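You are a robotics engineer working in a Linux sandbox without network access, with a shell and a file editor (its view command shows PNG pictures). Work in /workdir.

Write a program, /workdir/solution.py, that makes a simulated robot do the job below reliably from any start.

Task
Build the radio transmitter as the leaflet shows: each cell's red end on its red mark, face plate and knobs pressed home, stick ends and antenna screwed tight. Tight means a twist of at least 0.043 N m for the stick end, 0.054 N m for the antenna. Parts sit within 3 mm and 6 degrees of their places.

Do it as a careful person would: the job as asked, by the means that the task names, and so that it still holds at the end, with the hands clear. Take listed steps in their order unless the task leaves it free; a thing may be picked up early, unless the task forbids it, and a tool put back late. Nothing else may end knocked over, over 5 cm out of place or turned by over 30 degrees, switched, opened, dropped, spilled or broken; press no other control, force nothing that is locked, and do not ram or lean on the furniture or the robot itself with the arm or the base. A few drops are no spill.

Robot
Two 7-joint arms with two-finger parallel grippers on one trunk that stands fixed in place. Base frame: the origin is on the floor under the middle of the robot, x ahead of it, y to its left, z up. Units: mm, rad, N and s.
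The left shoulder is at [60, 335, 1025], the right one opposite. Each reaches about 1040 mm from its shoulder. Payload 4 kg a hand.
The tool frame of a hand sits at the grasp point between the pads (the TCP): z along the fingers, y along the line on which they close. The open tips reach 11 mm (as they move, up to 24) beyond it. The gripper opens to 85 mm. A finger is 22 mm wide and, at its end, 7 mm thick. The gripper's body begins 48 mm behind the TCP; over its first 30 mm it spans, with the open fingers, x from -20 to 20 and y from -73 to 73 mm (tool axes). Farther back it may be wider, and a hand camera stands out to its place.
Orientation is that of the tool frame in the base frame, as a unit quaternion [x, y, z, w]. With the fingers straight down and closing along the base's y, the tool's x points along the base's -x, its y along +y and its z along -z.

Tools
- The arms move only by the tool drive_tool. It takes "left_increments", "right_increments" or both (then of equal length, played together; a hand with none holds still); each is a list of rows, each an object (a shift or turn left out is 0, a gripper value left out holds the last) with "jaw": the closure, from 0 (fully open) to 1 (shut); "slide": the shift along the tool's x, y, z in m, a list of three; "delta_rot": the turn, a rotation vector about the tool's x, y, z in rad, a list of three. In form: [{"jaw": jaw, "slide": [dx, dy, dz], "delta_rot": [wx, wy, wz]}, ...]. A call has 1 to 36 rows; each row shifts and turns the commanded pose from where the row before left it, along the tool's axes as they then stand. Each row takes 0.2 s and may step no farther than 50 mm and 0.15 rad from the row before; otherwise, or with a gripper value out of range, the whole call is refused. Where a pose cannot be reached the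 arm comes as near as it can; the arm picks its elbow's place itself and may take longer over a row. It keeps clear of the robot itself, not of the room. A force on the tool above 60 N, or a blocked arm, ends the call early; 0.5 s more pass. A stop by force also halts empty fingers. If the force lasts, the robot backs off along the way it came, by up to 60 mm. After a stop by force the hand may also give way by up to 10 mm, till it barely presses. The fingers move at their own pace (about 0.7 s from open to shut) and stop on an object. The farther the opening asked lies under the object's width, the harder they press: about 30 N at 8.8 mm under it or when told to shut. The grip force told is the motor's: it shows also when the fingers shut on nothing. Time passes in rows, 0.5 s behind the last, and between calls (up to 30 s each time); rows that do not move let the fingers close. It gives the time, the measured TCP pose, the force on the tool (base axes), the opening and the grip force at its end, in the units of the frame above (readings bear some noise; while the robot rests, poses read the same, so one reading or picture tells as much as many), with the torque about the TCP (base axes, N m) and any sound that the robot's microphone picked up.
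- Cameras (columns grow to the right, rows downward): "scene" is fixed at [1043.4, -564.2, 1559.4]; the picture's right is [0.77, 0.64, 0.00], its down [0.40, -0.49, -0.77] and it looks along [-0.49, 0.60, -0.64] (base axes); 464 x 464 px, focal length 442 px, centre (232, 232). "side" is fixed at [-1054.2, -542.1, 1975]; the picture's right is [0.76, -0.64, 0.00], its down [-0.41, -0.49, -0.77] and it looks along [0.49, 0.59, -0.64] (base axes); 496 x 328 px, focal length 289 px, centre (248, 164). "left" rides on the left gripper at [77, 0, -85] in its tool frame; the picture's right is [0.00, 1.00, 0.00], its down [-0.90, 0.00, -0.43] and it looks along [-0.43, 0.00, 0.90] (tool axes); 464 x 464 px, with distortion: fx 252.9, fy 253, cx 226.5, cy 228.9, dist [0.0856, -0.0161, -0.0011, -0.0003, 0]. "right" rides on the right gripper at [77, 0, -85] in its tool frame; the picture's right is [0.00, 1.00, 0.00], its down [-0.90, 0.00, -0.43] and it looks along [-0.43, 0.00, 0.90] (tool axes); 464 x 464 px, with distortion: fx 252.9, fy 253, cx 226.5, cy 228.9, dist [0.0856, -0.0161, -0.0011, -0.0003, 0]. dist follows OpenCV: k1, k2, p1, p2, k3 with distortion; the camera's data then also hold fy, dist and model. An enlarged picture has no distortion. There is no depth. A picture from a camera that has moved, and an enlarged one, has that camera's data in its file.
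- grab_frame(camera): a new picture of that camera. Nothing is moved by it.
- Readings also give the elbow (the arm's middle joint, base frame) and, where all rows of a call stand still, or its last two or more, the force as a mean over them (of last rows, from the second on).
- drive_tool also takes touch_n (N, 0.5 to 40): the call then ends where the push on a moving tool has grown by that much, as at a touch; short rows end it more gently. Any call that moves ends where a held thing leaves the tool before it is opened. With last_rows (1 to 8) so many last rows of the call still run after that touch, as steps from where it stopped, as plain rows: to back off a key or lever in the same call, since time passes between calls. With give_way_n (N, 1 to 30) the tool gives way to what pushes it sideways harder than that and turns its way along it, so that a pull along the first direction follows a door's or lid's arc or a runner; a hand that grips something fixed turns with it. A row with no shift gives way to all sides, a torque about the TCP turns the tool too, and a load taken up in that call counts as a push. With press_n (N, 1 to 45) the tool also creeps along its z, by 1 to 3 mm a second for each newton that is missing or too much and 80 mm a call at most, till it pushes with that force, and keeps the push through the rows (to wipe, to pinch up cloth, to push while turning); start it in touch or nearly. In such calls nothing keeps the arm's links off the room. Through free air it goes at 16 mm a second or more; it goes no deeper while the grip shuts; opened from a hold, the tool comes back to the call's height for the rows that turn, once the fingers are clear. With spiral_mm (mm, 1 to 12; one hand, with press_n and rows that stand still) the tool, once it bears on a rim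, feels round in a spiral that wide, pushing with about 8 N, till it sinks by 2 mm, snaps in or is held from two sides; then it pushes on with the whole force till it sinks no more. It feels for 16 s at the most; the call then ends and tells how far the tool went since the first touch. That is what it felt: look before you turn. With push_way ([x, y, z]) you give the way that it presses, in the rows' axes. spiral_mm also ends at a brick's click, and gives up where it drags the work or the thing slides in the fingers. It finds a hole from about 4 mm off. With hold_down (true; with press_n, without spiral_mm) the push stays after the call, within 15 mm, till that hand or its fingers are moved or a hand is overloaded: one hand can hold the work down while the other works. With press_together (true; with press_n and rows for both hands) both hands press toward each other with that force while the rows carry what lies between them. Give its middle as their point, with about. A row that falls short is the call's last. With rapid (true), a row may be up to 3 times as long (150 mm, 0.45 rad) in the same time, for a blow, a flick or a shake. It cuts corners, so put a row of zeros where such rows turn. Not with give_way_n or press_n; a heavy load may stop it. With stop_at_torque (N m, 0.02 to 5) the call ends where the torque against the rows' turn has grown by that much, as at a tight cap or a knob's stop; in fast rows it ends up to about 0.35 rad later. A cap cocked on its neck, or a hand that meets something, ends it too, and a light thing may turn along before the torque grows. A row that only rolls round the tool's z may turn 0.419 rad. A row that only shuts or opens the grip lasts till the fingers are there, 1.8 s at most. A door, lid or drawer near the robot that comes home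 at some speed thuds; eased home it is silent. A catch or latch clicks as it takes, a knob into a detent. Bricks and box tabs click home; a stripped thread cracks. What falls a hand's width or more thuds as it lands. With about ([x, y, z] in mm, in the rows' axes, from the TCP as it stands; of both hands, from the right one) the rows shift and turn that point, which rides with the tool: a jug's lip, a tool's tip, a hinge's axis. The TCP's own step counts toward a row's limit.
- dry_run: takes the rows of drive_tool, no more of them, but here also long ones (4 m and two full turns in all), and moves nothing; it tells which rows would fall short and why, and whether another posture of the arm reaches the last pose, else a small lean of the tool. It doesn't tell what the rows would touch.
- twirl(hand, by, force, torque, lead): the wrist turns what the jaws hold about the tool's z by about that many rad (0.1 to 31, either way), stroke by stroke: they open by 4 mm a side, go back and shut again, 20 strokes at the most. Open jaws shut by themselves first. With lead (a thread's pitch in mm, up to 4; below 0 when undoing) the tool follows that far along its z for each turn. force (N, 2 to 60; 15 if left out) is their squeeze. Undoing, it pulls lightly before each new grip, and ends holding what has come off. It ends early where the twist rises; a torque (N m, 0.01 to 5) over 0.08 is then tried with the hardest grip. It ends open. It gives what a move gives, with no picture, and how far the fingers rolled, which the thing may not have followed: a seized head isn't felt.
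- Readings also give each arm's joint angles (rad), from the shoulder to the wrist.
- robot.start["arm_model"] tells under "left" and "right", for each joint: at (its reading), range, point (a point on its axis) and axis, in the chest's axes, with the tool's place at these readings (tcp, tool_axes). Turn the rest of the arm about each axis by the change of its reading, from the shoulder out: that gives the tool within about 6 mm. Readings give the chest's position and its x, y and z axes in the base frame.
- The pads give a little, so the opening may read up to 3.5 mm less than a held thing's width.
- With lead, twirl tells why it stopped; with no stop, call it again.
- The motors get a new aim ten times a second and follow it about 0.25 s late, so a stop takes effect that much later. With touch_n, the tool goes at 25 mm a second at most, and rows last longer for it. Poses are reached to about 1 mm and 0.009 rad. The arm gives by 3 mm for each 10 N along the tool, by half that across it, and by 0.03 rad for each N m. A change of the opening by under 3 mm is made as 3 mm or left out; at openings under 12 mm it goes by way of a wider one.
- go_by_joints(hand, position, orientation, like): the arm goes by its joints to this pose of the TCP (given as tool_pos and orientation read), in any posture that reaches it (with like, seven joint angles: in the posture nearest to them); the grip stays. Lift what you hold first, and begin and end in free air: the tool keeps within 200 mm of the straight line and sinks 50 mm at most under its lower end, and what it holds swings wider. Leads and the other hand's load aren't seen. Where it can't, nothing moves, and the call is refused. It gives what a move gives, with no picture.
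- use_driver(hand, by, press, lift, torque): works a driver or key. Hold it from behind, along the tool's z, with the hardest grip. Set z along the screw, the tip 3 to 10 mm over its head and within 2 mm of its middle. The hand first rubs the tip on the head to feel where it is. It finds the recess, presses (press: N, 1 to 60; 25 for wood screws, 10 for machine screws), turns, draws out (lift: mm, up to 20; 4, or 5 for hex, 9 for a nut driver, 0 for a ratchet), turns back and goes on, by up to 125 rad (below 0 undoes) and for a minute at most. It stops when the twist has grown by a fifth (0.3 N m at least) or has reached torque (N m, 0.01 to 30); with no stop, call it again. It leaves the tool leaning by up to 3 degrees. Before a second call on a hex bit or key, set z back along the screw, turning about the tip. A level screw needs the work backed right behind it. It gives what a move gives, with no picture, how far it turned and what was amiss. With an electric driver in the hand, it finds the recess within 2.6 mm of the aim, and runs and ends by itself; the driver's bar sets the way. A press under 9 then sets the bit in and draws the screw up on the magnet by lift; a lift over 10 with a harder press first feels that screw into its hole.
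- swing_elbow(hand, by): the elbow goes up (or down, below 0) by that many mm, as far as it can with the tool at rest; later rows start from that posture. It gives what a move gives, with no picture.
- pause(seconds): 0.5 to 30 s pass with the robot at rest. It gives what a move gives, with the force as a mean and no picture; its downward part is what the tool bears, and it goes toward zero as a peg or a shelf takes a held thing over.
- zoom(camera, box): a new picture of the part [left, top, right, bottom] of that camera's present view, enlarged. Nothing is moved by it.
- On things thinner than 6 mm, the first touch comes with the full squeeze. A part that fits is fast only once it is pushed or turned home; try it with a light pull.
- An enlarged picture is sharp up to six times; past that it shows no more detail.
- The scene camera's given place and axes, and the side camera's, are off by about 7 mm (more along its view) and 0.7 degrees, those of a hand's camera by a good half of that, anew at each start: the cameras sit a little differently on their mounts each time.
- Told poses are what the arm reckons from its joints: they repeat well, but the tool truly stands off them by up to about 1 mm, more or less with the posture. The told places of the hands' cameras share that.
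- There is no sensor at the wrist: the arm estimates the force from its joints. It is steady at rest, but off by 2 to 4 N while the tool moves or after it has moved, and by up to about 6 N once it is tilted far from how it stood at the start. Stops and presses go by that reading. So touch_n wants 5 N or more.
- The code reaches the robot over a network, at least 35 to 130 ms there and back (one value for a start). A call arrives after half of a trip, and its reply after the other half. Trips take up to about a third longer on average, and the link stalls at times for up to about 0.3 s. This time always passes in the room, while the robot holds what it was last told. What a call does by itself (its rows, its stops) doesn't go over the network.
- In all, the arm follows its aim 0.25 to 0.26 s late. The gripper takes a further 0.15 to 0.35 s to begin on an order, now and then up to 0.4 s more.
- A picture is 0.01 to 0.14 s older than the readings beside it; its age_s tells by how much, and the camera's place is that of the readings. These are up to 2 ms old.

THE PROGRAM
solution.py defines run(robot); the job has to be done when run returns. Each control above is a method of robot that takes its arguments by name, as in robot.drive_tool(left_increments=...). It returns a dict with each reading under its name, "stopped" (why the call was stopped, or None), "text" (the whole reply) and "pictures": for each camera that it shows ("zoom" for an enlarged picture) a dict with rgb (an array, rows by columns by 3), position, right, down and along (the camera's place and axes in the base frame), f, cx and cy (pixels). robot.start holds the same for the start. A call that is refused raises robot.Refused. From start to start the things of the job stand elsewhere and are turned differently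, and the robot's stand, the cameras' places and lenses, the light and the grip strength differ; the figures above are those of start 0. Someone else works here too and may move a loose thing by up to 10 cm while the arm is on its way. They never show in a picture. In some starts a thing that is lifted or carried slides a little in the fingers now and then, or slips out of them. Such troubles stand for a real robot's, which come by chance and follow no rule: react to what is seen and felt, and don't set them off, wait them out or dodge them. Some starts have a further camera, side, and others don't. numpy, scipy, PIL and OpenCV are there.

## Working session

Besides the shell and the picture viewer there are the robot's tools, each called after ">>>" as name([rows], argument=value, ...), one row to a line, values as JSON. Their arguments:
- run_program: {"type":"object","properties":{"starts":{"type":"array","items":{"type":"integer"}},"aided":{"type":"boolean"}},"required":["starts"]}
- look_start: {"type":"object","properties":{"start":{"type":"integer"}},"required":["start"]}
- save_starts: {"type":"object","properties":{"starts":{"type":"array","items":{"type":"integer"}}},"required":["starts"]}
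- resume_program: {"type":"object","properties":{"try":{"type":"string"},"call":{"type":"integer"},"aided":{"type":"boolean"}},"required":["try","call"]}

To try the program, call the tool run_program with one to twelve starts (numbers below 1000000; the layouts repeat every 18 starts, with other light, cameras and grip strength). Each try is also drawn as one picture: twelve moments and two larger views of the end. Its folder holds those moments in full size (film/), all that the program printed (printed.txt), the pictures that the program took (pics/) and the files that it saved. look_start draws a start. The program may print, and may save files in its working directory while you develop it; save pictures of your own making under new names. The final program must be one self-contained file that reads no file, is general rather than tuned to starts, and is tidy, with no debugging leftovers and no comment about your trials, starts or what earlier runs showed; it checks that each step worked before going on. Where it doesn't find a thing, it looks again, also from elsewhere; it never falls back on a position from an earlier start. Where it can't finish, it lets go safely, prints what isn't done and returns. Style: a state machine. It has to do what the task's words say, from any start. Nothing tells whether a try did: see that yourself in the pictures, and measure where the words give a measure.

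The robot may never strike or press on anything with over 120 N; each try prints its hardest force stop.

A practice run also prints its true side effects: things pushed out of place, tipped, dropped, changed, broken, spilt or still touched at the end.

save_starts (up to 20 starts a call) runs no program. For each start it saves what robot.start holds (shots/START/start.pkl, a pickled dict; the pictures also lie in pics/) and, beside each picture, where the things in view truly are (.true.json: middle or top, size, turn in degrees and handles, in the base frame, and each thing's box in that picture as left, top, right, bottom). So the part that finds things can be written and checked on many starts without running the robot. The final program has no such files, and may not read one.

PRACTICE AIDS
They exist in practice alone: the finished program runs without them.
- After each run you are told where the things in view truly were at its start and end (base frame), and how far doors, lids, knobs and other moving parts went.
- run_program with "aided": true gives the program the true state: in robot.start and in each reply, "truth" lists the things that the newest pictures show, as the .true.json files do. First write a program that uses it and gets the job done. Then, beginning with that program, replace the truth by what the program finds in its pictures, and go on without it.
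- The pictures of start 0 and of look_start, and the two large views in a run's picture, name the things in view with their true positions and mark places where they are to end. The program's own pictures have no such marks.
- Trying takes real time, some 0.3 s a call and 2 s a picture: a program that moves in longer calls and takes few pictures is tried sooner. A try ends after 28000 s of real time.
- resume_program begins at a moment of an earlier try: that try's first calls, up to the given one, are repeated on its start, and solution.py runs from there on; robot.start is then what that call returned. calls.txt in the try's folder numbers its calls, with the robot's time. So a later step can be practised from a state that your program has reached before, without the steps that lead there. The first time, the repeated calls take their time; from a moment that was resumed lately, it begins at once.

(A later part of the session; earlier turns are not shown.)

```bash
cd /workdir; cat src/c_product.py src/d_arm.py
```

```text
# ---------------------------------------------------------------- the product

UPRIGHT, LYING, FLIPPED = np.eye(4), spin(Y, 90), spin(Y, 180)
ROUND = 24


@dataclass(eq=False)
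class Kind:
    name: str
    colour: str                 # that of its first solid
    solids: list                # convex point sets
    outlines: list
    widths: tuple               # along x, y, z; 0 where it is not to be gripped
    holds: tuple                # heights of the points that the pads may close on, the best first
    turns: int                  # how many turns about z give the same thing
    entry: float                # how far it sinks into its seat before it is fastened
    rests: tuple = (UPRIGHT, LYING)
    twins: tuple = ()           # turns that leave its silhouette about the same
    mark: Outline = None        # what tells the twins apart
    depths: tuple = (7, 4, 1.5)  # how far the finger tips may pass the point, the best first
    fastening: str = 'set'
    drop: float = 0.0           # how far over its seat it may be let go
    thread: tuple = (0, 0)      # turns to go, pitch
    flutes: tuple = None        # count, radius, lowest and highest z
    body: np.ndarray = None     # the part that may be gripped, if it is not the whole

    def __post_init__(self):
        self.points = np.vstack(self.solids)
        self.body = self.points if self.body is None else self.body
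        self.middle = (self.points.min(0) + self.points.max(0)) / 2
        self.size = np.ptp(self.points, axis=0).max()
        self.spare = self.thread[0] * self.thread[1]  # the thread's length
        self.core = np.vstack([filling(solid, 2) for solid in self.solids])
        self.skin = np.vstack([block(*zip(solid.min(0), solid.max(0)), 12) for solid in self.solids])


@dataclass(eq=False)
class Thing:
    kind: Kind
    pose: np.ndarray
    fitted: bool = False

    @property
    def middle(self):
        return at(self.pose, self.kind.middle)

    @property
    def solids(self):
        return [moved(self.pose, solid) for solid in self.kind.solids]


def bevelled(box, bevel):
    return np.vstack([box - bevel * np.sign(box - box.mean(0)) * (1 - axis) for axis in (X, Y, Z)])


def module(name, colour, half, height, face, long_axis):
    body = corners((-half[0], half[0]), (-half[1], half[1]), (0, height))
    mark = Outline(oblong(*face, height), 'pale' if colour == 'yellow' else 'either', Z)
    return Kind(name, colour, [body], [Outline(bevelled(body, 1.1), colour), mark], (2 * half[0], 2 * half[1], height),
                (height - 4, height / 2, 4), 2, 10, rests=(UPRIGHT, spin(long_axis, 90), swing(long_axis, Z)),
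                twins=tuple(spin(long_axis, turn) for turn in (90, 180, 270)), mark=mark, drop=4.5)


def knob(name, colour, look, core, radius, height):
    outlines = [Outline(lathe((radius, 0), (radius, height)), look, rough=0.35),
                Outline(ring(radius, height, 36), 'either', Z, rough=0.35), Outline(ring(radius, 0, 36), 'either', -Z, rough=0.35)]
    return Kind(name, colour, [lathe((core, 0), (core, height))], outlines, (0, 2 * core, height), (11, 5), ROUND, 10,
                twins=(FLIPPED,), mark=Outline(ring(3.2, 0), 'either', -Z), fastening='press', drop=3)


def make_gimbal():
    dome = lathe(*[(16.3 * np.cos(angle), 27.5 + 10.7 * np.sin(angle)) for angle in np.linspace(-0.23, 1.4, 10)])
    body, stud = corners((-20.9, 20.9), (-20.9, 20.9), (0, 25)), lathe((3.9, 38), (2.3, 52))
    outlines = [Outline(bevelled(body, 1.7), 'either', keep=lambda p: p[:, 2] < 23, rough=0.3),
                Outline(oblong(20.85, 20.85, 24.2), 'either', Z), Outline(dome, 'dark'), Outline(ring(3.85, 42.3), 'pale'),
                Outline(lathe((2.3, 43), (2.3, 51)), 'pale', keep=lambda p: p[:, 2] > 46)]
    return Kind('stick gimbal', 'black', [dome, body, stud], outlines, (0, 42, 0), (20, 12), 4, 10, drop=4.5, body=body)


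def make_cell():
    green, red = lathe((8.9, 0), (8.9, 53)), lathe((8.9, 53), (8.9, 63.6))
    outlines = [Outline(green, 'green', keep=lambda p: p[:, 2] < 52, rough=0.55),
                Outline(red, 'red', keep=lambda p: p[:, 2] > 54, rough=0.55)]
    return Kind('cell', 'green', [green, red], outlines, (0, 18, 65), (32.5,), ROUND, 11,
                rests=(LYING,), twins=(FLIPPED,), depths=(3, 2, 1), drop=7)


def make_plate():
    sheet, handle = corners((-90, 90), (-85, 85), (0, 4.5)), corners((-8.3, 15.7), (-7, 7), (4.5, 21.5))
    outlines = [Outline(oblong(90, 85, 4.5), 'either', Z), Outline(oblong(15, 29, 4.5, (-65, 5)), 'dark', Z),
                Outline(oblong(10.6, 24.15, 4.9, (-65, 5)), 'pale', Z)]
    outlines += [Outline(ring(24.1, 4.9, 48, (30.05, y)), 'dark', Z) for y in (-47, 47)]
    return Kind('face plate', None, [sheet, handle], outlines, (0, 14, 0), (16,), 1, 15, rests=(UPRIGHT,),
                fastening='press', body=handle)


def make_stick_end():
    core, cap = lathe((6.3, 0), (6.3, 21)), lathe((7.3, 20.9), (7.3, 23.9), (6.5, 24.8))
    outlines = [Outline(lathe((6.9, 0), (6.9, 20.9)), 'red'), Outline(cap, 'red')]
    return Kind('stick end', 'red', [core, cap], outlines, (0, 14.5, 25), (20, 12, 5),
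                ROUND, 6, rests=(UPRIGHT, spin(Y, 87)), twins=(FLIPPED,), mark=Outline(ring(2.9, 0), 'either', -Z),
                fastening='screw', thread=(6, 0.8), flutes=(20, 6.7, 3, 17))


def make_antenna():
    rod, base = lathe((6.65, 12.5), (6.65, 42), (4.9, 85), (3, 88)), lathe((7, 0), (7, 12))
    outlines = [Outline(base, 'dim', keep=lambda p: p[:, 2] < 11), Outline(rod, 'dark')]
    return Kind('antenna', 'black', [rod, base], outlines, (0, 14, 0), (30, 44), ROUND, 8,
                twins=(FLIPPED,), fastening='screw', thread=(3, 1.0), flutes=(18, 6.8, 2, 10), body=lathe((7, 0), (7, 64)))


RADIO = module('radio module', 'yellow', (20, 11), 21, (14, 8), X)
DISPLAY = module('display module', 'blue', (12.9, 26.9), 26, (10.55, 24.1), Y)
MENU_KNOB = knob('menu knob', 'orange', 'orange', 13.3, 14.2, 15.7)
TRIM_KNOB = knob('trim knob', 'teal', 'cool', 8, 8.7, 16.7)
GIMBAL, CELL, PLATE, STICK_END, ANTENNA = make_gimbal(), make_cell(), make_plate(), make_stick_end(), make_antenna()

# The frame of the case has its origin in the middle of its underside.
POCKETS = [((29.4, 0), 20.6, 11.6), ((30.2, 47), 21.6, 21.6), ((30.2, -47), 21.6, 21.6), ((-65.1, 5), 13.6, 27.6)]
BAYS = [(-21, 40), (-21, -40)]
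POSTS = [(-64, -62.1), (73, 62.1), (73, -62.1)]
AERIAL = (74, 0)
FRAMES = [Outline(oblong(x + rim, y + rim, 14, centre), look, Z)
          for centre, x, y in POCKETS for rim, look in ((3.1, 'pale'), (0, 'dark'))]
CASE = [Outline(corners((-90.1, 90.1), (-85.1, 85.1), (0, 32)), 'dark', keep=lambda p: p[:, 2] > 31.7)] \
    + FRAMES + [Outline(ring(7, 30.6, 24, centre), 'pale', Z) for centre in POSTS]


def fence(half_x, half_y, thickness, top, centre=(0, 0)):
    """The tops of four walls round an oblong."""
    x, y, half = half_x + thickness / 2, half_y + thickness / 2, thickness / 2
    return [oblong(half, y + half, top, np.add(centre, (side * x, 0))) for side in (-1, 1)] \
        + [oblong(x + half, half, top, np.add(centre, (0, side * y))) for side in (-1, 1)]


CASE_TOPS = [oblong(90, 85, 4), *fence(86, 81, 4, 32), ring(5, 36, 12, AERIAL), ring(3, 47, 12, AERIAL)] \
    + [top for centre, x, y in POCKETS for top in fence(x, y, 3, 14, centre)] \
    + [top for centre in BAYS for top in (oblong(10, 34, 10, centre), *fence(9.6, 33.5, 3, 20.5, centre))] \
    + [ring(radius, z, 12, centre) for centre in POSTS for radius, z in ((7, 31), (3, 47))]
BOARD, TABLE = oblong(145, 300, 0, (-20, 0)), -12
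BOARD_TOPS = [BOARD, *fence(92, 87, 8, 12)] \
    + [oblong(20, 2, 4, (-115, y + side)) for y in (-199, -261) for side in (-11.7, 11.7)] \
    + [oblong(85, 4, 10.5, (25, 205 + side)) for side in (-30, 30)]


def leaflet(red_ends):
    """The seats in the leaflet's order, as kinds and poses in the case."""
    radio, *gimbals, display = (shift(*centre, 4) for centre, _, _ in POCKETS)
    cells = [shift(*bay, 19) @ spin(Z, 90 * end) @ LYING @ shift(0, 0, -32.5) for bay, end in zip(BAYS, red_ends)]
    return [(RADIO, radio), *((GIMBAL, pose) for pose in gimbals), *((CELL, pose) for pose in cells),
            (DISPLAY, display), (PLATE, shift(0, 0, 32)), *((STICK_END, pose @ shift(0, 0, 42)) for pose in gimbals),
            *((kind, shift(*post, 37)) for kind, post in zip((MENU_KNOB, TRIM_KNOB, TRIM_KNOB), POSTS)),
            (ANTENNA, shift(*AERIAL, 36))]


def finger_patches(width):
    """The light side of each finger's pad holder: its long edges, its front and its rear."""
    front, sideways = tip_length(width) - 4.2, LYING[:3, :3].T
    patches = []
    for side in (-1, 1):
        y = side * (width / 2 + 4.07)
        patches += [Outline(oblong(15, 2.54, 11, (16 - front, y)) @ sideways, 'pale', X,
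                            lambda p: abs(p[:, 2] - front + 16) < 14.9),
                    Outline(oblong(0.2, 2.5, 11, (0.2 - front, y - 0.9 * side)) @ sideways, 'either', X,
                            lambda p: p[:, 2] > front - 0.01),
                    Outline(oblong(0.2, 2, 11, (33.7 - front, y)) @ sideways, 'either', X,
                            lambda p: p[:, 2] < front - 33.89)]
    return patches


# ---------------------------------------------------------------- the arms

SWIVEL = np.radians(25)
GIVE = 0.67  # how far a pressing tool is commanded beyond its place, for each newton


def tip_length(width):
    """How far the finger tips stand beyond the TCP at this opening."""
    return np.sqrt(57.5 ** 2 - (width / 2 - 5.7) ** 2) - 32.7


def finger_points(width):
    tip, half = tip_length(width), width / 2
    one = np.vstack([block((-11, 11), (half, half + 7), (tip - 4, tip), 4.5),
                     block((-11, 11), (half, half + 7), (tip - 24, tip - 11), 7.5),
                     block((-8, 8), (half + 8, half + 12.5), (tip - 31, tip - 9), 5.5)])
    return np.vstack([one, one * [1, -1, 1]])


def hand_points(width):
    tip, half = tip_length(width), width / 2
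    knuckle = block((-16, 16), (half + 10, half + 30), (tip - 55, tip - 36), 10)
    return np.vstack([knuckle, knuckle * [1, -1, 1], block((-18, 18), (-70, 70), (-70, -50), 15),
                      block((-54, -36), (-14, 14), (-120, -76), 20), block((66, 98), (-13, 13), (-105, -77), 17),
                      block((40, 86), (-44, 44), (-150, -122), 25), ring(38, -90, 12), ring(45, -180, 12)])


class Chain:
    """Closed-form inverse kinematics of an arm with a ball shoulder and a ball wrist."""

    def __init__(self, model, chest):
        points, axes = np.array(model['point'], float), np.array(model['axis'], float)
        tool = np.array(model['tool_axes'], float).T
        self.shoulder = np.r_[points[0, :2], points[1, 2]] + chest
        self.upper, self.fore = norm(points[3] - points[1]), norm(points[5] - points[3])
        self.hand = norm(model['tcp'] - points[5])
        for i in range(6, -1, -1):
            back = spin(axes[i], -np.degrees(model['at'][i]))[:3, :3]
            axes[i + 1:], tool = axes[i + 1:] @ back.T, back @ tool
        self.signs = np.round([axes[i, 1 if i % 2 else 2] for i in range(7)])
        self.tool = np.round(tool)

    @staticmethod
    def euler(m):
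        return (np.arctan2(m[..., 1, 2], m[..., 0, 2]), np.arccos(np.clip(m[..., 2, 2], -1, 1)),
                np.arctan2(m[..., 2, 1], -m[..., 2, 0]))

    def posture(self, poses):
        """The joint angles at these poses, and the distance from the shoulder to the wrist."""
        way = poses[..., :3, 3] - self.hand * poses[..., :3, 2] - self.shoulder
        span, way = norm(way, axis=-1, keepdims=True), unit(way)
        up = unit(Z - way * way[..., 2:])
        bend = up * np.cos(SWIVEL) + np.sign(self.shoulder[1]) * np.cross(up, way) * np.sin(SWIVEL)
        reach = np.clip(span, 150, self.upper + self.fore - 0.1)
        along = (self.upper ** 2 - self.fore ** 2 + reach ** 2) / (2 * reach)
        elbow = along * way + np.sqrt(self.upper ** 2 - along ** 2) * bend
        upper, fore, hinge = unit(elbow), unit(reach * way - elbow), np.cross(bend, way)
        q1, q2, q3 = self.euler(np.stack([np.cross(hinge, upper), hinge, upper], -1))
        q5, q6, q7 = self.euler(np.stack([np.cross(hinge, fore), hinge, fore], -2) @ poses[..., :3, :3] @ self.tool.T)
        flip = abs(q5) > 2.1
        q5, q6, q7 = wrapped(q5 + np.pi * flip), np.where(flip, -q6, q6), wrapped(q7 + np.pi * flip)
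        q4 = np.radians(angle_between(upper, fore))
        return np.stack([q1, q2, q3, q4, q5, q6, q7], -1) * self.signs, span[..., 0]

    def strain(self, poses):
        """How awkward these poses are; infinite where they should not be used."""
        joints, span = self.posture(poses)
        q5, q6, q7 = np.moveaxis(abs(joints[..., 4:]), -1, 0)
        spare = self.upper + self.fore - span
        excess = np.stack([(60 - spare) / 45, (400 - span) / 80, (q5 - 1.3) / 0.7, (0.6 - q6) / 0.4,
                           (q6 - 1.6) / 0.3, (q7 - 2.3) / 0.55])
        return np.where(excess.max(0) > 1, np.inf, (np.maximum(excess, 0) ** 2).sum(0))

    def track(self, joints, poses):
        """The wrist's three joints, followed without a break from these angles through the poses."""
        wrists = [joints[4:]]
        for wrist in self.posture(np.array(poses))[0][:, 4:]:
            steps = wrapped(np.array([wrist, wrist * [1, -1, 1] + [np.pi, 0, np.pi]]) - wrists[-1])
            wrists.append(wrists[-1] + steps[abs(steps).sum(1).argmin()])
        return np.array(wrists)


class Arm:
    def __init__(self, robot, side):
        self.robot, self.side = robot, side
        self.chain = Chain(robot.start['arm_model'][side], robot.start['chest position'])
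        self.heard = ''
        self.offset = np.zeros(3)  # added to the told positions, so that both arms agree
        self.read(robot.start)
        self.aim = self.pose
        self.told_mount = inv(self.pose) @ camera_pose(robot.start['pictures'][side])
        self.mount, self.balance = self.told_mount, np.full(3, 1 / 130, np.float32)
        self.outward = np.sign(self.chain.shoulder[1])
        self.rest = shift(self.chain.shoulder + [390, 50 * self.outward, -25]) @ spin(Z, 150 * self.outward) @ FLIPPED

    def read(self, reply):
        rotation = Rotation.from_quat(reply[self.side + '_orientation']).as_matrix()
        self.pose = frame(rotation, reply[self.side + '_tool_pos'] + self.offset)
        self.joints = np.array(reply[self.side + '_joint angles'])
        self.width, self.squeeze = reply[self.side + '_width'], reply[self.side + '_grasp_force']
        self.heard += ' '.join(text for text in reply['text'].split('\n') if text.startswith('heard'))

    def correct(self, offset):
        self.offset = self.offset + offset
        self.pose, self.aim = shift(offset) @ self.pose, shift(offset) @ self.aim

    def follow(self, steps, **options):
        """Plays poses and openings (numbers) in turn; tells whether a touch or a search ended it."""
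        for first in range(0, len(steps), 36):
            rows = []
            for step in steps[first:first + 36]:
                if np.ndim(step):
                    change, self.aim = inv(self.aim) @ step, step
                    rows.append({'slide': (change[:3, 3] / 1000).tolist(), 'delta_rot': turn_of(change).tolist()})
                else:
                    rows.append({'jaw': float(np.clip(1 - step / 85, 0, 1))})
            try:
                reply = self.robot.drive_tool(**{self.side + '_increments': rows}, **options)
            except self.robot.Refused as refusal:
                self.aim = self.pose
                raise Setback(f'a move was refused: {refusal}')
            self.read(reply)
            short = 'out of reach' in reply['text']
            felt = 'touch_n' in options or 'press_n' in options
            self.aim = blend(self.aim, self.pose, 1 if short or reply['stopped'] or 'press_n' in options else 0.4)
            if short or (reply['stopped'] and not felt):
                raise Setback(f"the {self.side} arm {reply['stopped'] or 'fell short'}")
            if reply['stopped']:
                return True
        return False

    def go(self, goal, stride=40.0, **options):
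        return self.follow(line(self.aim, goal, stride), **options)

    def settle(self, goal):
        """Goes to the goal, and again while the tool stands beside it."""
        for _ in range(3):
            self.go(goal, 8)
            if norm((self.pose - goal)[:2, 3]) < 0.5:
                return

    def grip(self, width):
        self.follow([width])

    def release(self, width):
        """Opens to this width, and farther if the fingers still bear on something between them."""
        self.grip(width)
        if self.squeeze > 5 and self.width > width - 1:
            self.grip(self.width + 5)

    def press(self, force, steps=None, **options):
        """Pushes straight down with this force, at rest or through the given poses, and lets up again."""
        way = (-Z @ self.aim[:3, :3]).tolist()
        self.follow(steps or [self.aim] * 5, press_n=force, push_way=way, **options)
        try:
            self.jump(self.pose, self.joints)
        except Setback:
            self.aim = shift(0, 0, -GIVE * force) @ self.pose

    def press_home(self):
        """Pushes firmly, and harder if no snap has been heard."""
        self.press(27)
        if 'snap' not in self.heard:
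            self.press(35)

    def holds(self, width):
        return abs(self.width + 1 - width) < 3.5

    def jump(self, goal, joints=None):
        """Goes by the joints, into this posture or else the one that the plans count on."""
        joints = self.chain.posture(goal)[0] if joints is None else joints
        try:
            reply = self.robot.go_by_joints(
                hand=self.side, position=(goal[:3, 3] - self.offset).tolist(), like=joints.tolist(),
                orientation=Rotation.from_matrix(goal[:3, :3]).as_quat().tolist())
        except self.robot.Refused as refusal:
            raise Setback(f'a move was refused: {refusal}')
        self.read(reply)
        self.aim = self.pose if reply['stopped'] else goal
        if reply['stopped']:
            raise Setback(f"the {self.side} arm {reply['stopped']}")

    def strain(self, poses):
        """How awkward these poses are, with the other arm at rest; infinite where they should not be used."""
        across = -self.outward * poses[..., 1, 3]
        return self.chain.strain(poses) + np.where(across > 190, np.inf, np.maximum(across, 0) / 200)

    def drawn_in(self, pose):
        """The pose, brought toward the shoulder if the arm would be stretched too far."""
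        excess = self.chain.posture(pose)[1] - (self.chain.upper + self.chain.fore - 12)
        return shift(1.1 * max(excess, 0) * unit((self.chain.shoulder - pose[:3, 3]) * [1, 1, 0])) @ pose

    def glide(self, start, goal):
        """A straight path that leaves the wrist in its planned posture, or None."""
        lean = swing(start[:3, 2], goal[:3, 2])
        roll = np.degrees(turn_of(inv(lean @ start) @ goal)[2])
        for turn in (roll, roll - 360 * np.sign(roll)):
            tilt = turn_of(lean)
            count = int(max(norm(goal[:3, 3] - start[:3, 3]) / 40, (norm(tilt) + abs(np.radians(turn))) / 0.13)) + 1
            path = [frame((spin(tilt, np.degrees(t)) @ start @ spin(Z, turn * t))[:3, :3],
                          (1 - t) * start[:3, 3] + t * goal[:3, 3]) for t in np.arange(1, count + 1) / count]
            wrists = self.chain.track(self.joints, path)
            if (abs(wrists).max(0) < [2.6, 1.98, 2.97]).all() and abs(np.diff(wrists, axis=0)).max() < 0.8 \
                    and abs(wrists[-1] - self.chain.posture(goal)[0][4:]).max() < 0.1:
                return path
        return None

    def fly(self, goal):
        path = self.glide(self.aim, goal)
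        self.follow(path) if path else self.jump(goal)

    def picture(self, point=None, size=None):
        """An undistorted picture of the whole view, or of a square of this size round the point."""
        box = [0, 0, PIXELS, PIXELS]
        if point is not None:
            lens = self.robot.start['pictures'][self.side]
            local = at(inv(self.pose @ self.mount), point)
            ray, (k1, k2) = local[:2] / local[2], lens.get('dist', (0, 0))[:2]
            ray = ray * np.polyval([k2, k1, 1], min(ray @ ray, 2))
            half = np.clip(lens['f'] * size / local[2] / 2, PIXELS / 12 + 1, PIXELS / 2)
            middle = np.clip(lens['f'] * ray + [lens['cx'], lens['cy']], half, PIXELS - half)
            box = np.r_[middle - half, middle + half].astype(int).tolist()
        return View(self, self.robot.zoom(camera=self.side, box=box)['pictures']['zoom'])

    def viewpoints(self, point, direction, distance):
        """The tool poses, one for each roll, at which the camera sees the point along this direction."""
        camera = shift(point - distance * unit(direction)) @ swing(Z, unit(direction))
        return np.array([camera @ spin(Z, roll) @ spin(X, -8) @ inv(self.mount) for roll in range(0, 360, 15)])
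```

```bash
cd /workdir; cat src/e_bench.py
```

```text
# ---------------------------------------------------------------- the bench and what lies on it

GRID = np.array([900, 1100])
CELL_X, CELL_Y = np.indices(GRID) - GRID[:, None, None] / 2
# how high other people's things may stand beside and behind the board
UNKNOWN = np.float32(np.maximum(np.interp(abs(CELL_Y) - BOARD[:, 1].max(), [2, 16, 36, 52, 110], [TABLE, 45, 55, 95, 105]),
                                np.interp(CELL_X - BOARD[:, 0].max(), [55, 160], [TABLE, 95])))
# spreads of the fits: of a first guess, of a new thing, of one that lies flat, of one seen before, ...
ROUGH, LOOSE, ASKEW = (8, 8, 2, 4, 4, 25), (8, 8, 4, 10, 10, 25), (6, 6, 10, 6, 6, 3)
FLAT, NEARBY = (4, 4, 0.15, 0.2, 0.2, 10), (2.5, 2.5, 0.6, 0.3, 0.3, 8)
# ... of one in the hand, of one in its seat, and of the case
IN_HAND, IN_SEAT, IN_NEST = (1.5, 0.3, 1.5, 0.7, 5, 0.7), (0.8, 0.8, 1, 1.5, 1.5, 2), (1.5, 1.5, 0.3, 0.1, 0.1, 1)
CERTAIN, SURE, FOUND = 1.06, 0.7, 0.5  # the least scores of a flawless fit, of a good one, and of a search


def heights_of(tops):
    """A map in the board's frame, one cell a mm, of how high these convex things stand."""
    heights = np.full(GRID, TABLE, np.float32)
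    for top in sorted(tops, key=lambda points: points[:, 2].max()):
        cells = np.rint(top[:, :2] + GRID / 2).astype(np.int32)[:, ::-1]
        cv2.fillConvexPoly(heights, cv2.convexHull(np.ascontiguousarray(cells)), float(top[:, 2].max()))
    return heights


def widened(heights, margin):
    return cv2.dilate(heights, cv2.getStructuringElement(cv2.MORPH_ELLIPSE, (2 * margin + 1,) * 2))


def look_up(heights, points):
    cells = np.clip(points[..., :2] + GRID / 2 + 0.5, 0, GRID - 1).astype(int)
    return heights[cells[..., 0], cells[..., 1]]


def blobs(view, kind, hidden, height):
    """The points at this height where the view has a patch of the kind's colour and size."""
    mask = np.uint8(view.map(kind.colour) * (1 - hidden) > 0.35)
    if kind is DISPLAY:
        mask = cv2.morphologyEx(mask, cv2.MORPH_CLOSE, np.ones((13, 13), np.uint8))
    extent = np.sort(np.ptp(kind.solids[0], axis=0))
    for contour in cv2.findContours(mask, cv2.RETR_CCOMP, cv2.CHAIN_APPROX_NONE)[0]:
        pixel, size, _ = cv2.minAreaRect(contour)
        point = view.ground(np.array(pixel), height)
        short, long = np.sort(size) * at(inv(view.camera), point)[2] / view.f
        if 0.6 * extent[0] < short < 1.9 * extent[1] and 0.4 < long / extent[2] < 1.9 and cv2.contourArea(contour, True) < 0:
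            yield point


def tilts(thing, degrees):
    """The thing's pose, tilted by so much to all sides."""
    return [about(thing.middle, spin(axis, degrees)) @ thing.pose for axis in ring(1, 0, 8)]


def mark_evidence(views, thing):
    """1 if the pictures show the thing's mark where its pose puts it, -1 if they don't, 0 if they can't."""
    mark, votes = thing.kind.mark, 0
    for view in views if mark else ():
        to_camera = inv(view.camera) @ thing.pose
        for _, points, pixels, _ in trace(view, [mark], to_camera, View.shows):
            centre = mark.points.mean(0)
            inside, outside = (view.pixels(moved(to_camera, points + step * unit(points - centre))) for step in (-1.5, 1.6))
            if np.percentile(norm(inside - outside, axis=1), 10) > 2:
                inside, outside = (np.nan_to_num([view.read(view.rgb[..., i], side).mean() for i in range(3)])
                                   for side in (inside, outside))
                votes += 1 if norm(inside - outside) > 0.2 * norm(outside) else -1
    return np.sign(votes)


def flute_pattern(view, kind, seat):
    """The light and dark of the flutes that face the camera, along the girth of the seated part."""
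    _, radius, low, high = kind.flutes
    pose = fit([view], kind.outlines, seat, IN_SEAT)[0]
    x, y, _ = at(inv(seat), view.camera[:3, 3])
    angles, heights = np.meshgrid(np.arctan2(y, x) + np.linspace(-0.9, 0.9, 100), np.linspace(low, high, 12))
    points = np.stack([radius * np.cos(angles), radius * np.sin(angles), heights], -1)
    profile = np.nan_to_num(view.colours(moved(pose, points))).sum((0, 2))
    return unit(gaussian_filter1d(profile, 1.5) - gaussian_filter1d(profile, 7))


class Bench:
    def __init__(self, case):
        self.case = self.board = case
        self.things = []

    def local(self, points):
        return moved(inv(self.board), points)

    def move_case(self, motion):
        self.case = motion @ self.case
        for thing in self.things:
            if thing.fitted:
                thing.pose = motion @ thing.pose

    def heights(self, things):
        return heights_of(BOARD_TOPS + [self.local(moved(self.case, top)) for top in CASE_TOPS]
                          + [self.local(solid) for thing in things for solid in thing.solids])

    def floor(self, without=None):
        """The heights of all that a small part may lie on."""
        return self.heights([thing for thing in self.things
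                             if (thing.fitted or thing.kind is PLATE) and thing is not without])

    def clearance(self, heights, poses, points):
        """For each pose, how far these points that ride with it stay over the heights."""
        points = moved(inv(self.board) @ poses, points)
        return (points[..., 2] - look_up(heights, points)).min(-1)

    def sight(self, heights, load=None):
        """A test of which points a view shows past the hand, its load and things of these heights."""
        def shows(view, local):
            rays = local[:, None] - np.arange(3, 60, 2.5)[:, None] * unit(local)[:, None]
            free = view.shows(local) & (self.clearance(heights, view.camera, rays) > -1)
            if load is not None:
                cover = view.stencil([moved(inv(view.camera), solid) for solid in load.solids], 4)
                free &= view.read(cover, view.pixels(local)) < 0.5
            return free
        return shows

    def level(self, floor, point):
        return self.board[2, 3] + np.median(look_up(floor, self.local(point + ring(4, 0, 7))))

    def rested(self, kind, turn, eye, point, floor):
        """The pose, turned so, in which the kind rests with its first solid on the ray from the eye to the point."""
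        points, centre = moved(turn, kind.points), at(turn, kind.solids[0].mean(0))
        for _ in range(2):
            height = self.level(floor, point) + centre[2] - points[:, 2].min()
            point = eye + (point - eye) * (height - eye[2]) / (point - eye)[2]
        return shift(point - centre) @ turn

    def flattened(self, thing, floor):
        """The pose in which the thing lies flat, if it is near one."""
        kind, up = thing.kind, Z @ thing.pose[:3, :3]
        ups = np.vstack([np.eye(3), -np.eye(3)])
        if kind.turns == ROUND and abs(up[2]) < 0.5:
            slope = kind.rests[-1][2, 2]
            ups = np.array([np.r_[unit(up[:2]) * np.sqrt(1 - slope ** 2), slope]])
        up = thing.pose[:3, :3] @ ups[(ups @ up).argmax()]
        pose = about(thing.middle, swing(up, Z)) @ thing.pose
        sink = self.level(floor, thing.middle) - moved(pose, kind.points)[:, 2].min()
        return shift(0, 0, sink) @ pose if abs(sink) < 5 and angle_between(up, Z) < 9 else None

    def refine(self, views, kind, guess, floor):
        """A score, and the thing as these views show it near the guess; lying flat counts as likelier."""
        shows, walls = self.sight(floor), self.heights([])

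        def rated(start, spread, bonus):
            pose, support = fit(views, kind.outlines, start, spread, shows=shows)
            points = self.local(moved(pose, kind.points))
            sunk = max(look_up(floor, points).min() - points[:, 2].min() - 1, -self.clearance(walls, pose, kind.core))
            return support + bonus - 0.1 * np.clip(sunk, 0, 3), Thing(kind, pose)

        free = rated(guess, LOOSE, 0)
        flats = [self.flattened(thing, floor) for thing in (free[1], Thing(kind, guess))]
        return max([free] + [rated(flat, FLAT, 0.15) for flat in flats if flat is not None], key=score_of)

    def patches(self, view, kind, point):
        """Patches of the kind's colour beside the point that no other known thing accounts for, the nearest first."""
        def own(spot):
            return all(norm(spot - point) <= norm(spot - thing.middle) for thing in self.things if thing.kind.colour == kind.colour)

        spots = blobs(view, kind, view.hand(), point[2]) if kind.colour else ()
        return sorted((spot for spot in spots if 3 < norm(spot - point) < 45 and own(spot)), key=lambda spot: norm(spot - point))

    def recognise(self, views, kind, point, floor, hints=()):
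        """The ways in which a thing of this kind may lie near the point, as scores and things, the best first."""
        spots = [point] + self.patches(views[0], kind, point)[:1]

        def ranked(turns):
            starts = (self.rested(kind, turn, views[0].camera[:3, 3], spot, floor) for turn, spot in product(turns, spots))
            fits, distinct = (fit(views[:2], kind.outlines, pose, ROUGH, (5, 3, 1.5)) for pose in starts), []
            for pose, _ in sorted(fits, key=lambda found: -found[1]):
                if not any((np.abs(deviation(Thing(kind, pose), other)) < [2.5, 2.5, 15]).all() for other in distinct):
                    distinct.append(pose)
            return distinct[:4]

        def best_of(poses):
            return max((self.refine(views, kind, pose, floor) for pose in poses), key=score_of)

        poses = []
        for rest, tip in product(kind.rests, self.tips(point, kind.size)):
            period = 360 / kind.turns if rest is UPRIGHT else 180 if kind.mark else 360
            poses += ranked(tip @ spin(Z, yaw) @ rest for yaw in np.arange(0, period, 18))
        best = best_of([*poses, *hints])
        if best[0] < CERTAIN:
            shifted = [shift(offset) @ pose for radius in (4, 10) for offset in ring(radius, 0, 6) for pose in (poses[0], best[1].pose)]
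            best = max(best, best_of(shifted), key=score_of)
        if best[0] < 1:
            tilted = [spin(axis, 20) @ frame(pose[:3, :3], 0) for axis in ring(1, 0, 6) for pose in poses[::2]]
            best = max(best, best_of(ranked(tilted)), key=score_of)
            best = max(best, best_of(tilts(best[1], 10)), key=score_of)
        return self.weigh(views, best[1], floor)

    def weigh(self, views, thing, floor):
        """Of the thing and its twins, those that the views leave possible, with their scores, the best first."""
        kind = thing.kind
        ways = [self.refine(views, kind, thing.pose @ about(kind.middle, twin), floor) for twin in (UPRIGHT, *kind.twins)]
        odds = np.array([score + 0.3 * mark_evidence(views, way) for score, way in ways])
        return [ways[i] for i in np.argsort(-odds) if odds[i] > odds.max() - 0.15]

    def overhang(self, point):
        """How far the point lies beyond the board's edges along x and y, and to which sides."""
        offset = (self.local(point[None])[0] - BOARD.mean(0))[:2]
        return abs(offset) - np.ptp(BOARD, axis=0)[:2] / 2, np.sign(offset)

    def beyond_board(self, point):
        return norm(np.maximum(self.overhang(point)[0], 0))

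    def tips(self, point, size):
        """How a thing of this size may lean at the point: not at all, or over an edge of the board."""
        return [UPRIGHT] + [spin(np.cross(Z, side * way), 17) for excess, side, way
                            in zip(*self.overhang(point), self.board[:3, :2].T) if -8 < excess < 0.9 * size]

    def leads(self, view, kind, thorough):
        """Points where a thing of this kind may lie that is not known yet; at first only on the bare board."""
        known = [thing for thing in self.things if not thorough or thing.kind.colour == kind.colour
                 or not (thing.fitted or thing.kind is PLATE)]
        solids = [solid for thing in known for solid in thing.solids] + [moved(self.case, CASE[0].points)] * (not thorough)
        hidden = np.maximum(view.hand(), view.stencil([moved(inv(view.camera), solid) for solid in solids], 1))
        points = blobs(view, kind, hidden, self.board[2, 3] + (30 if kind.colour == 'black' else 8))
        return sorted((point for point in points if self.beyond_board(point) < (160 if thorough else 35)),
                      key=self.beyond_board)
```

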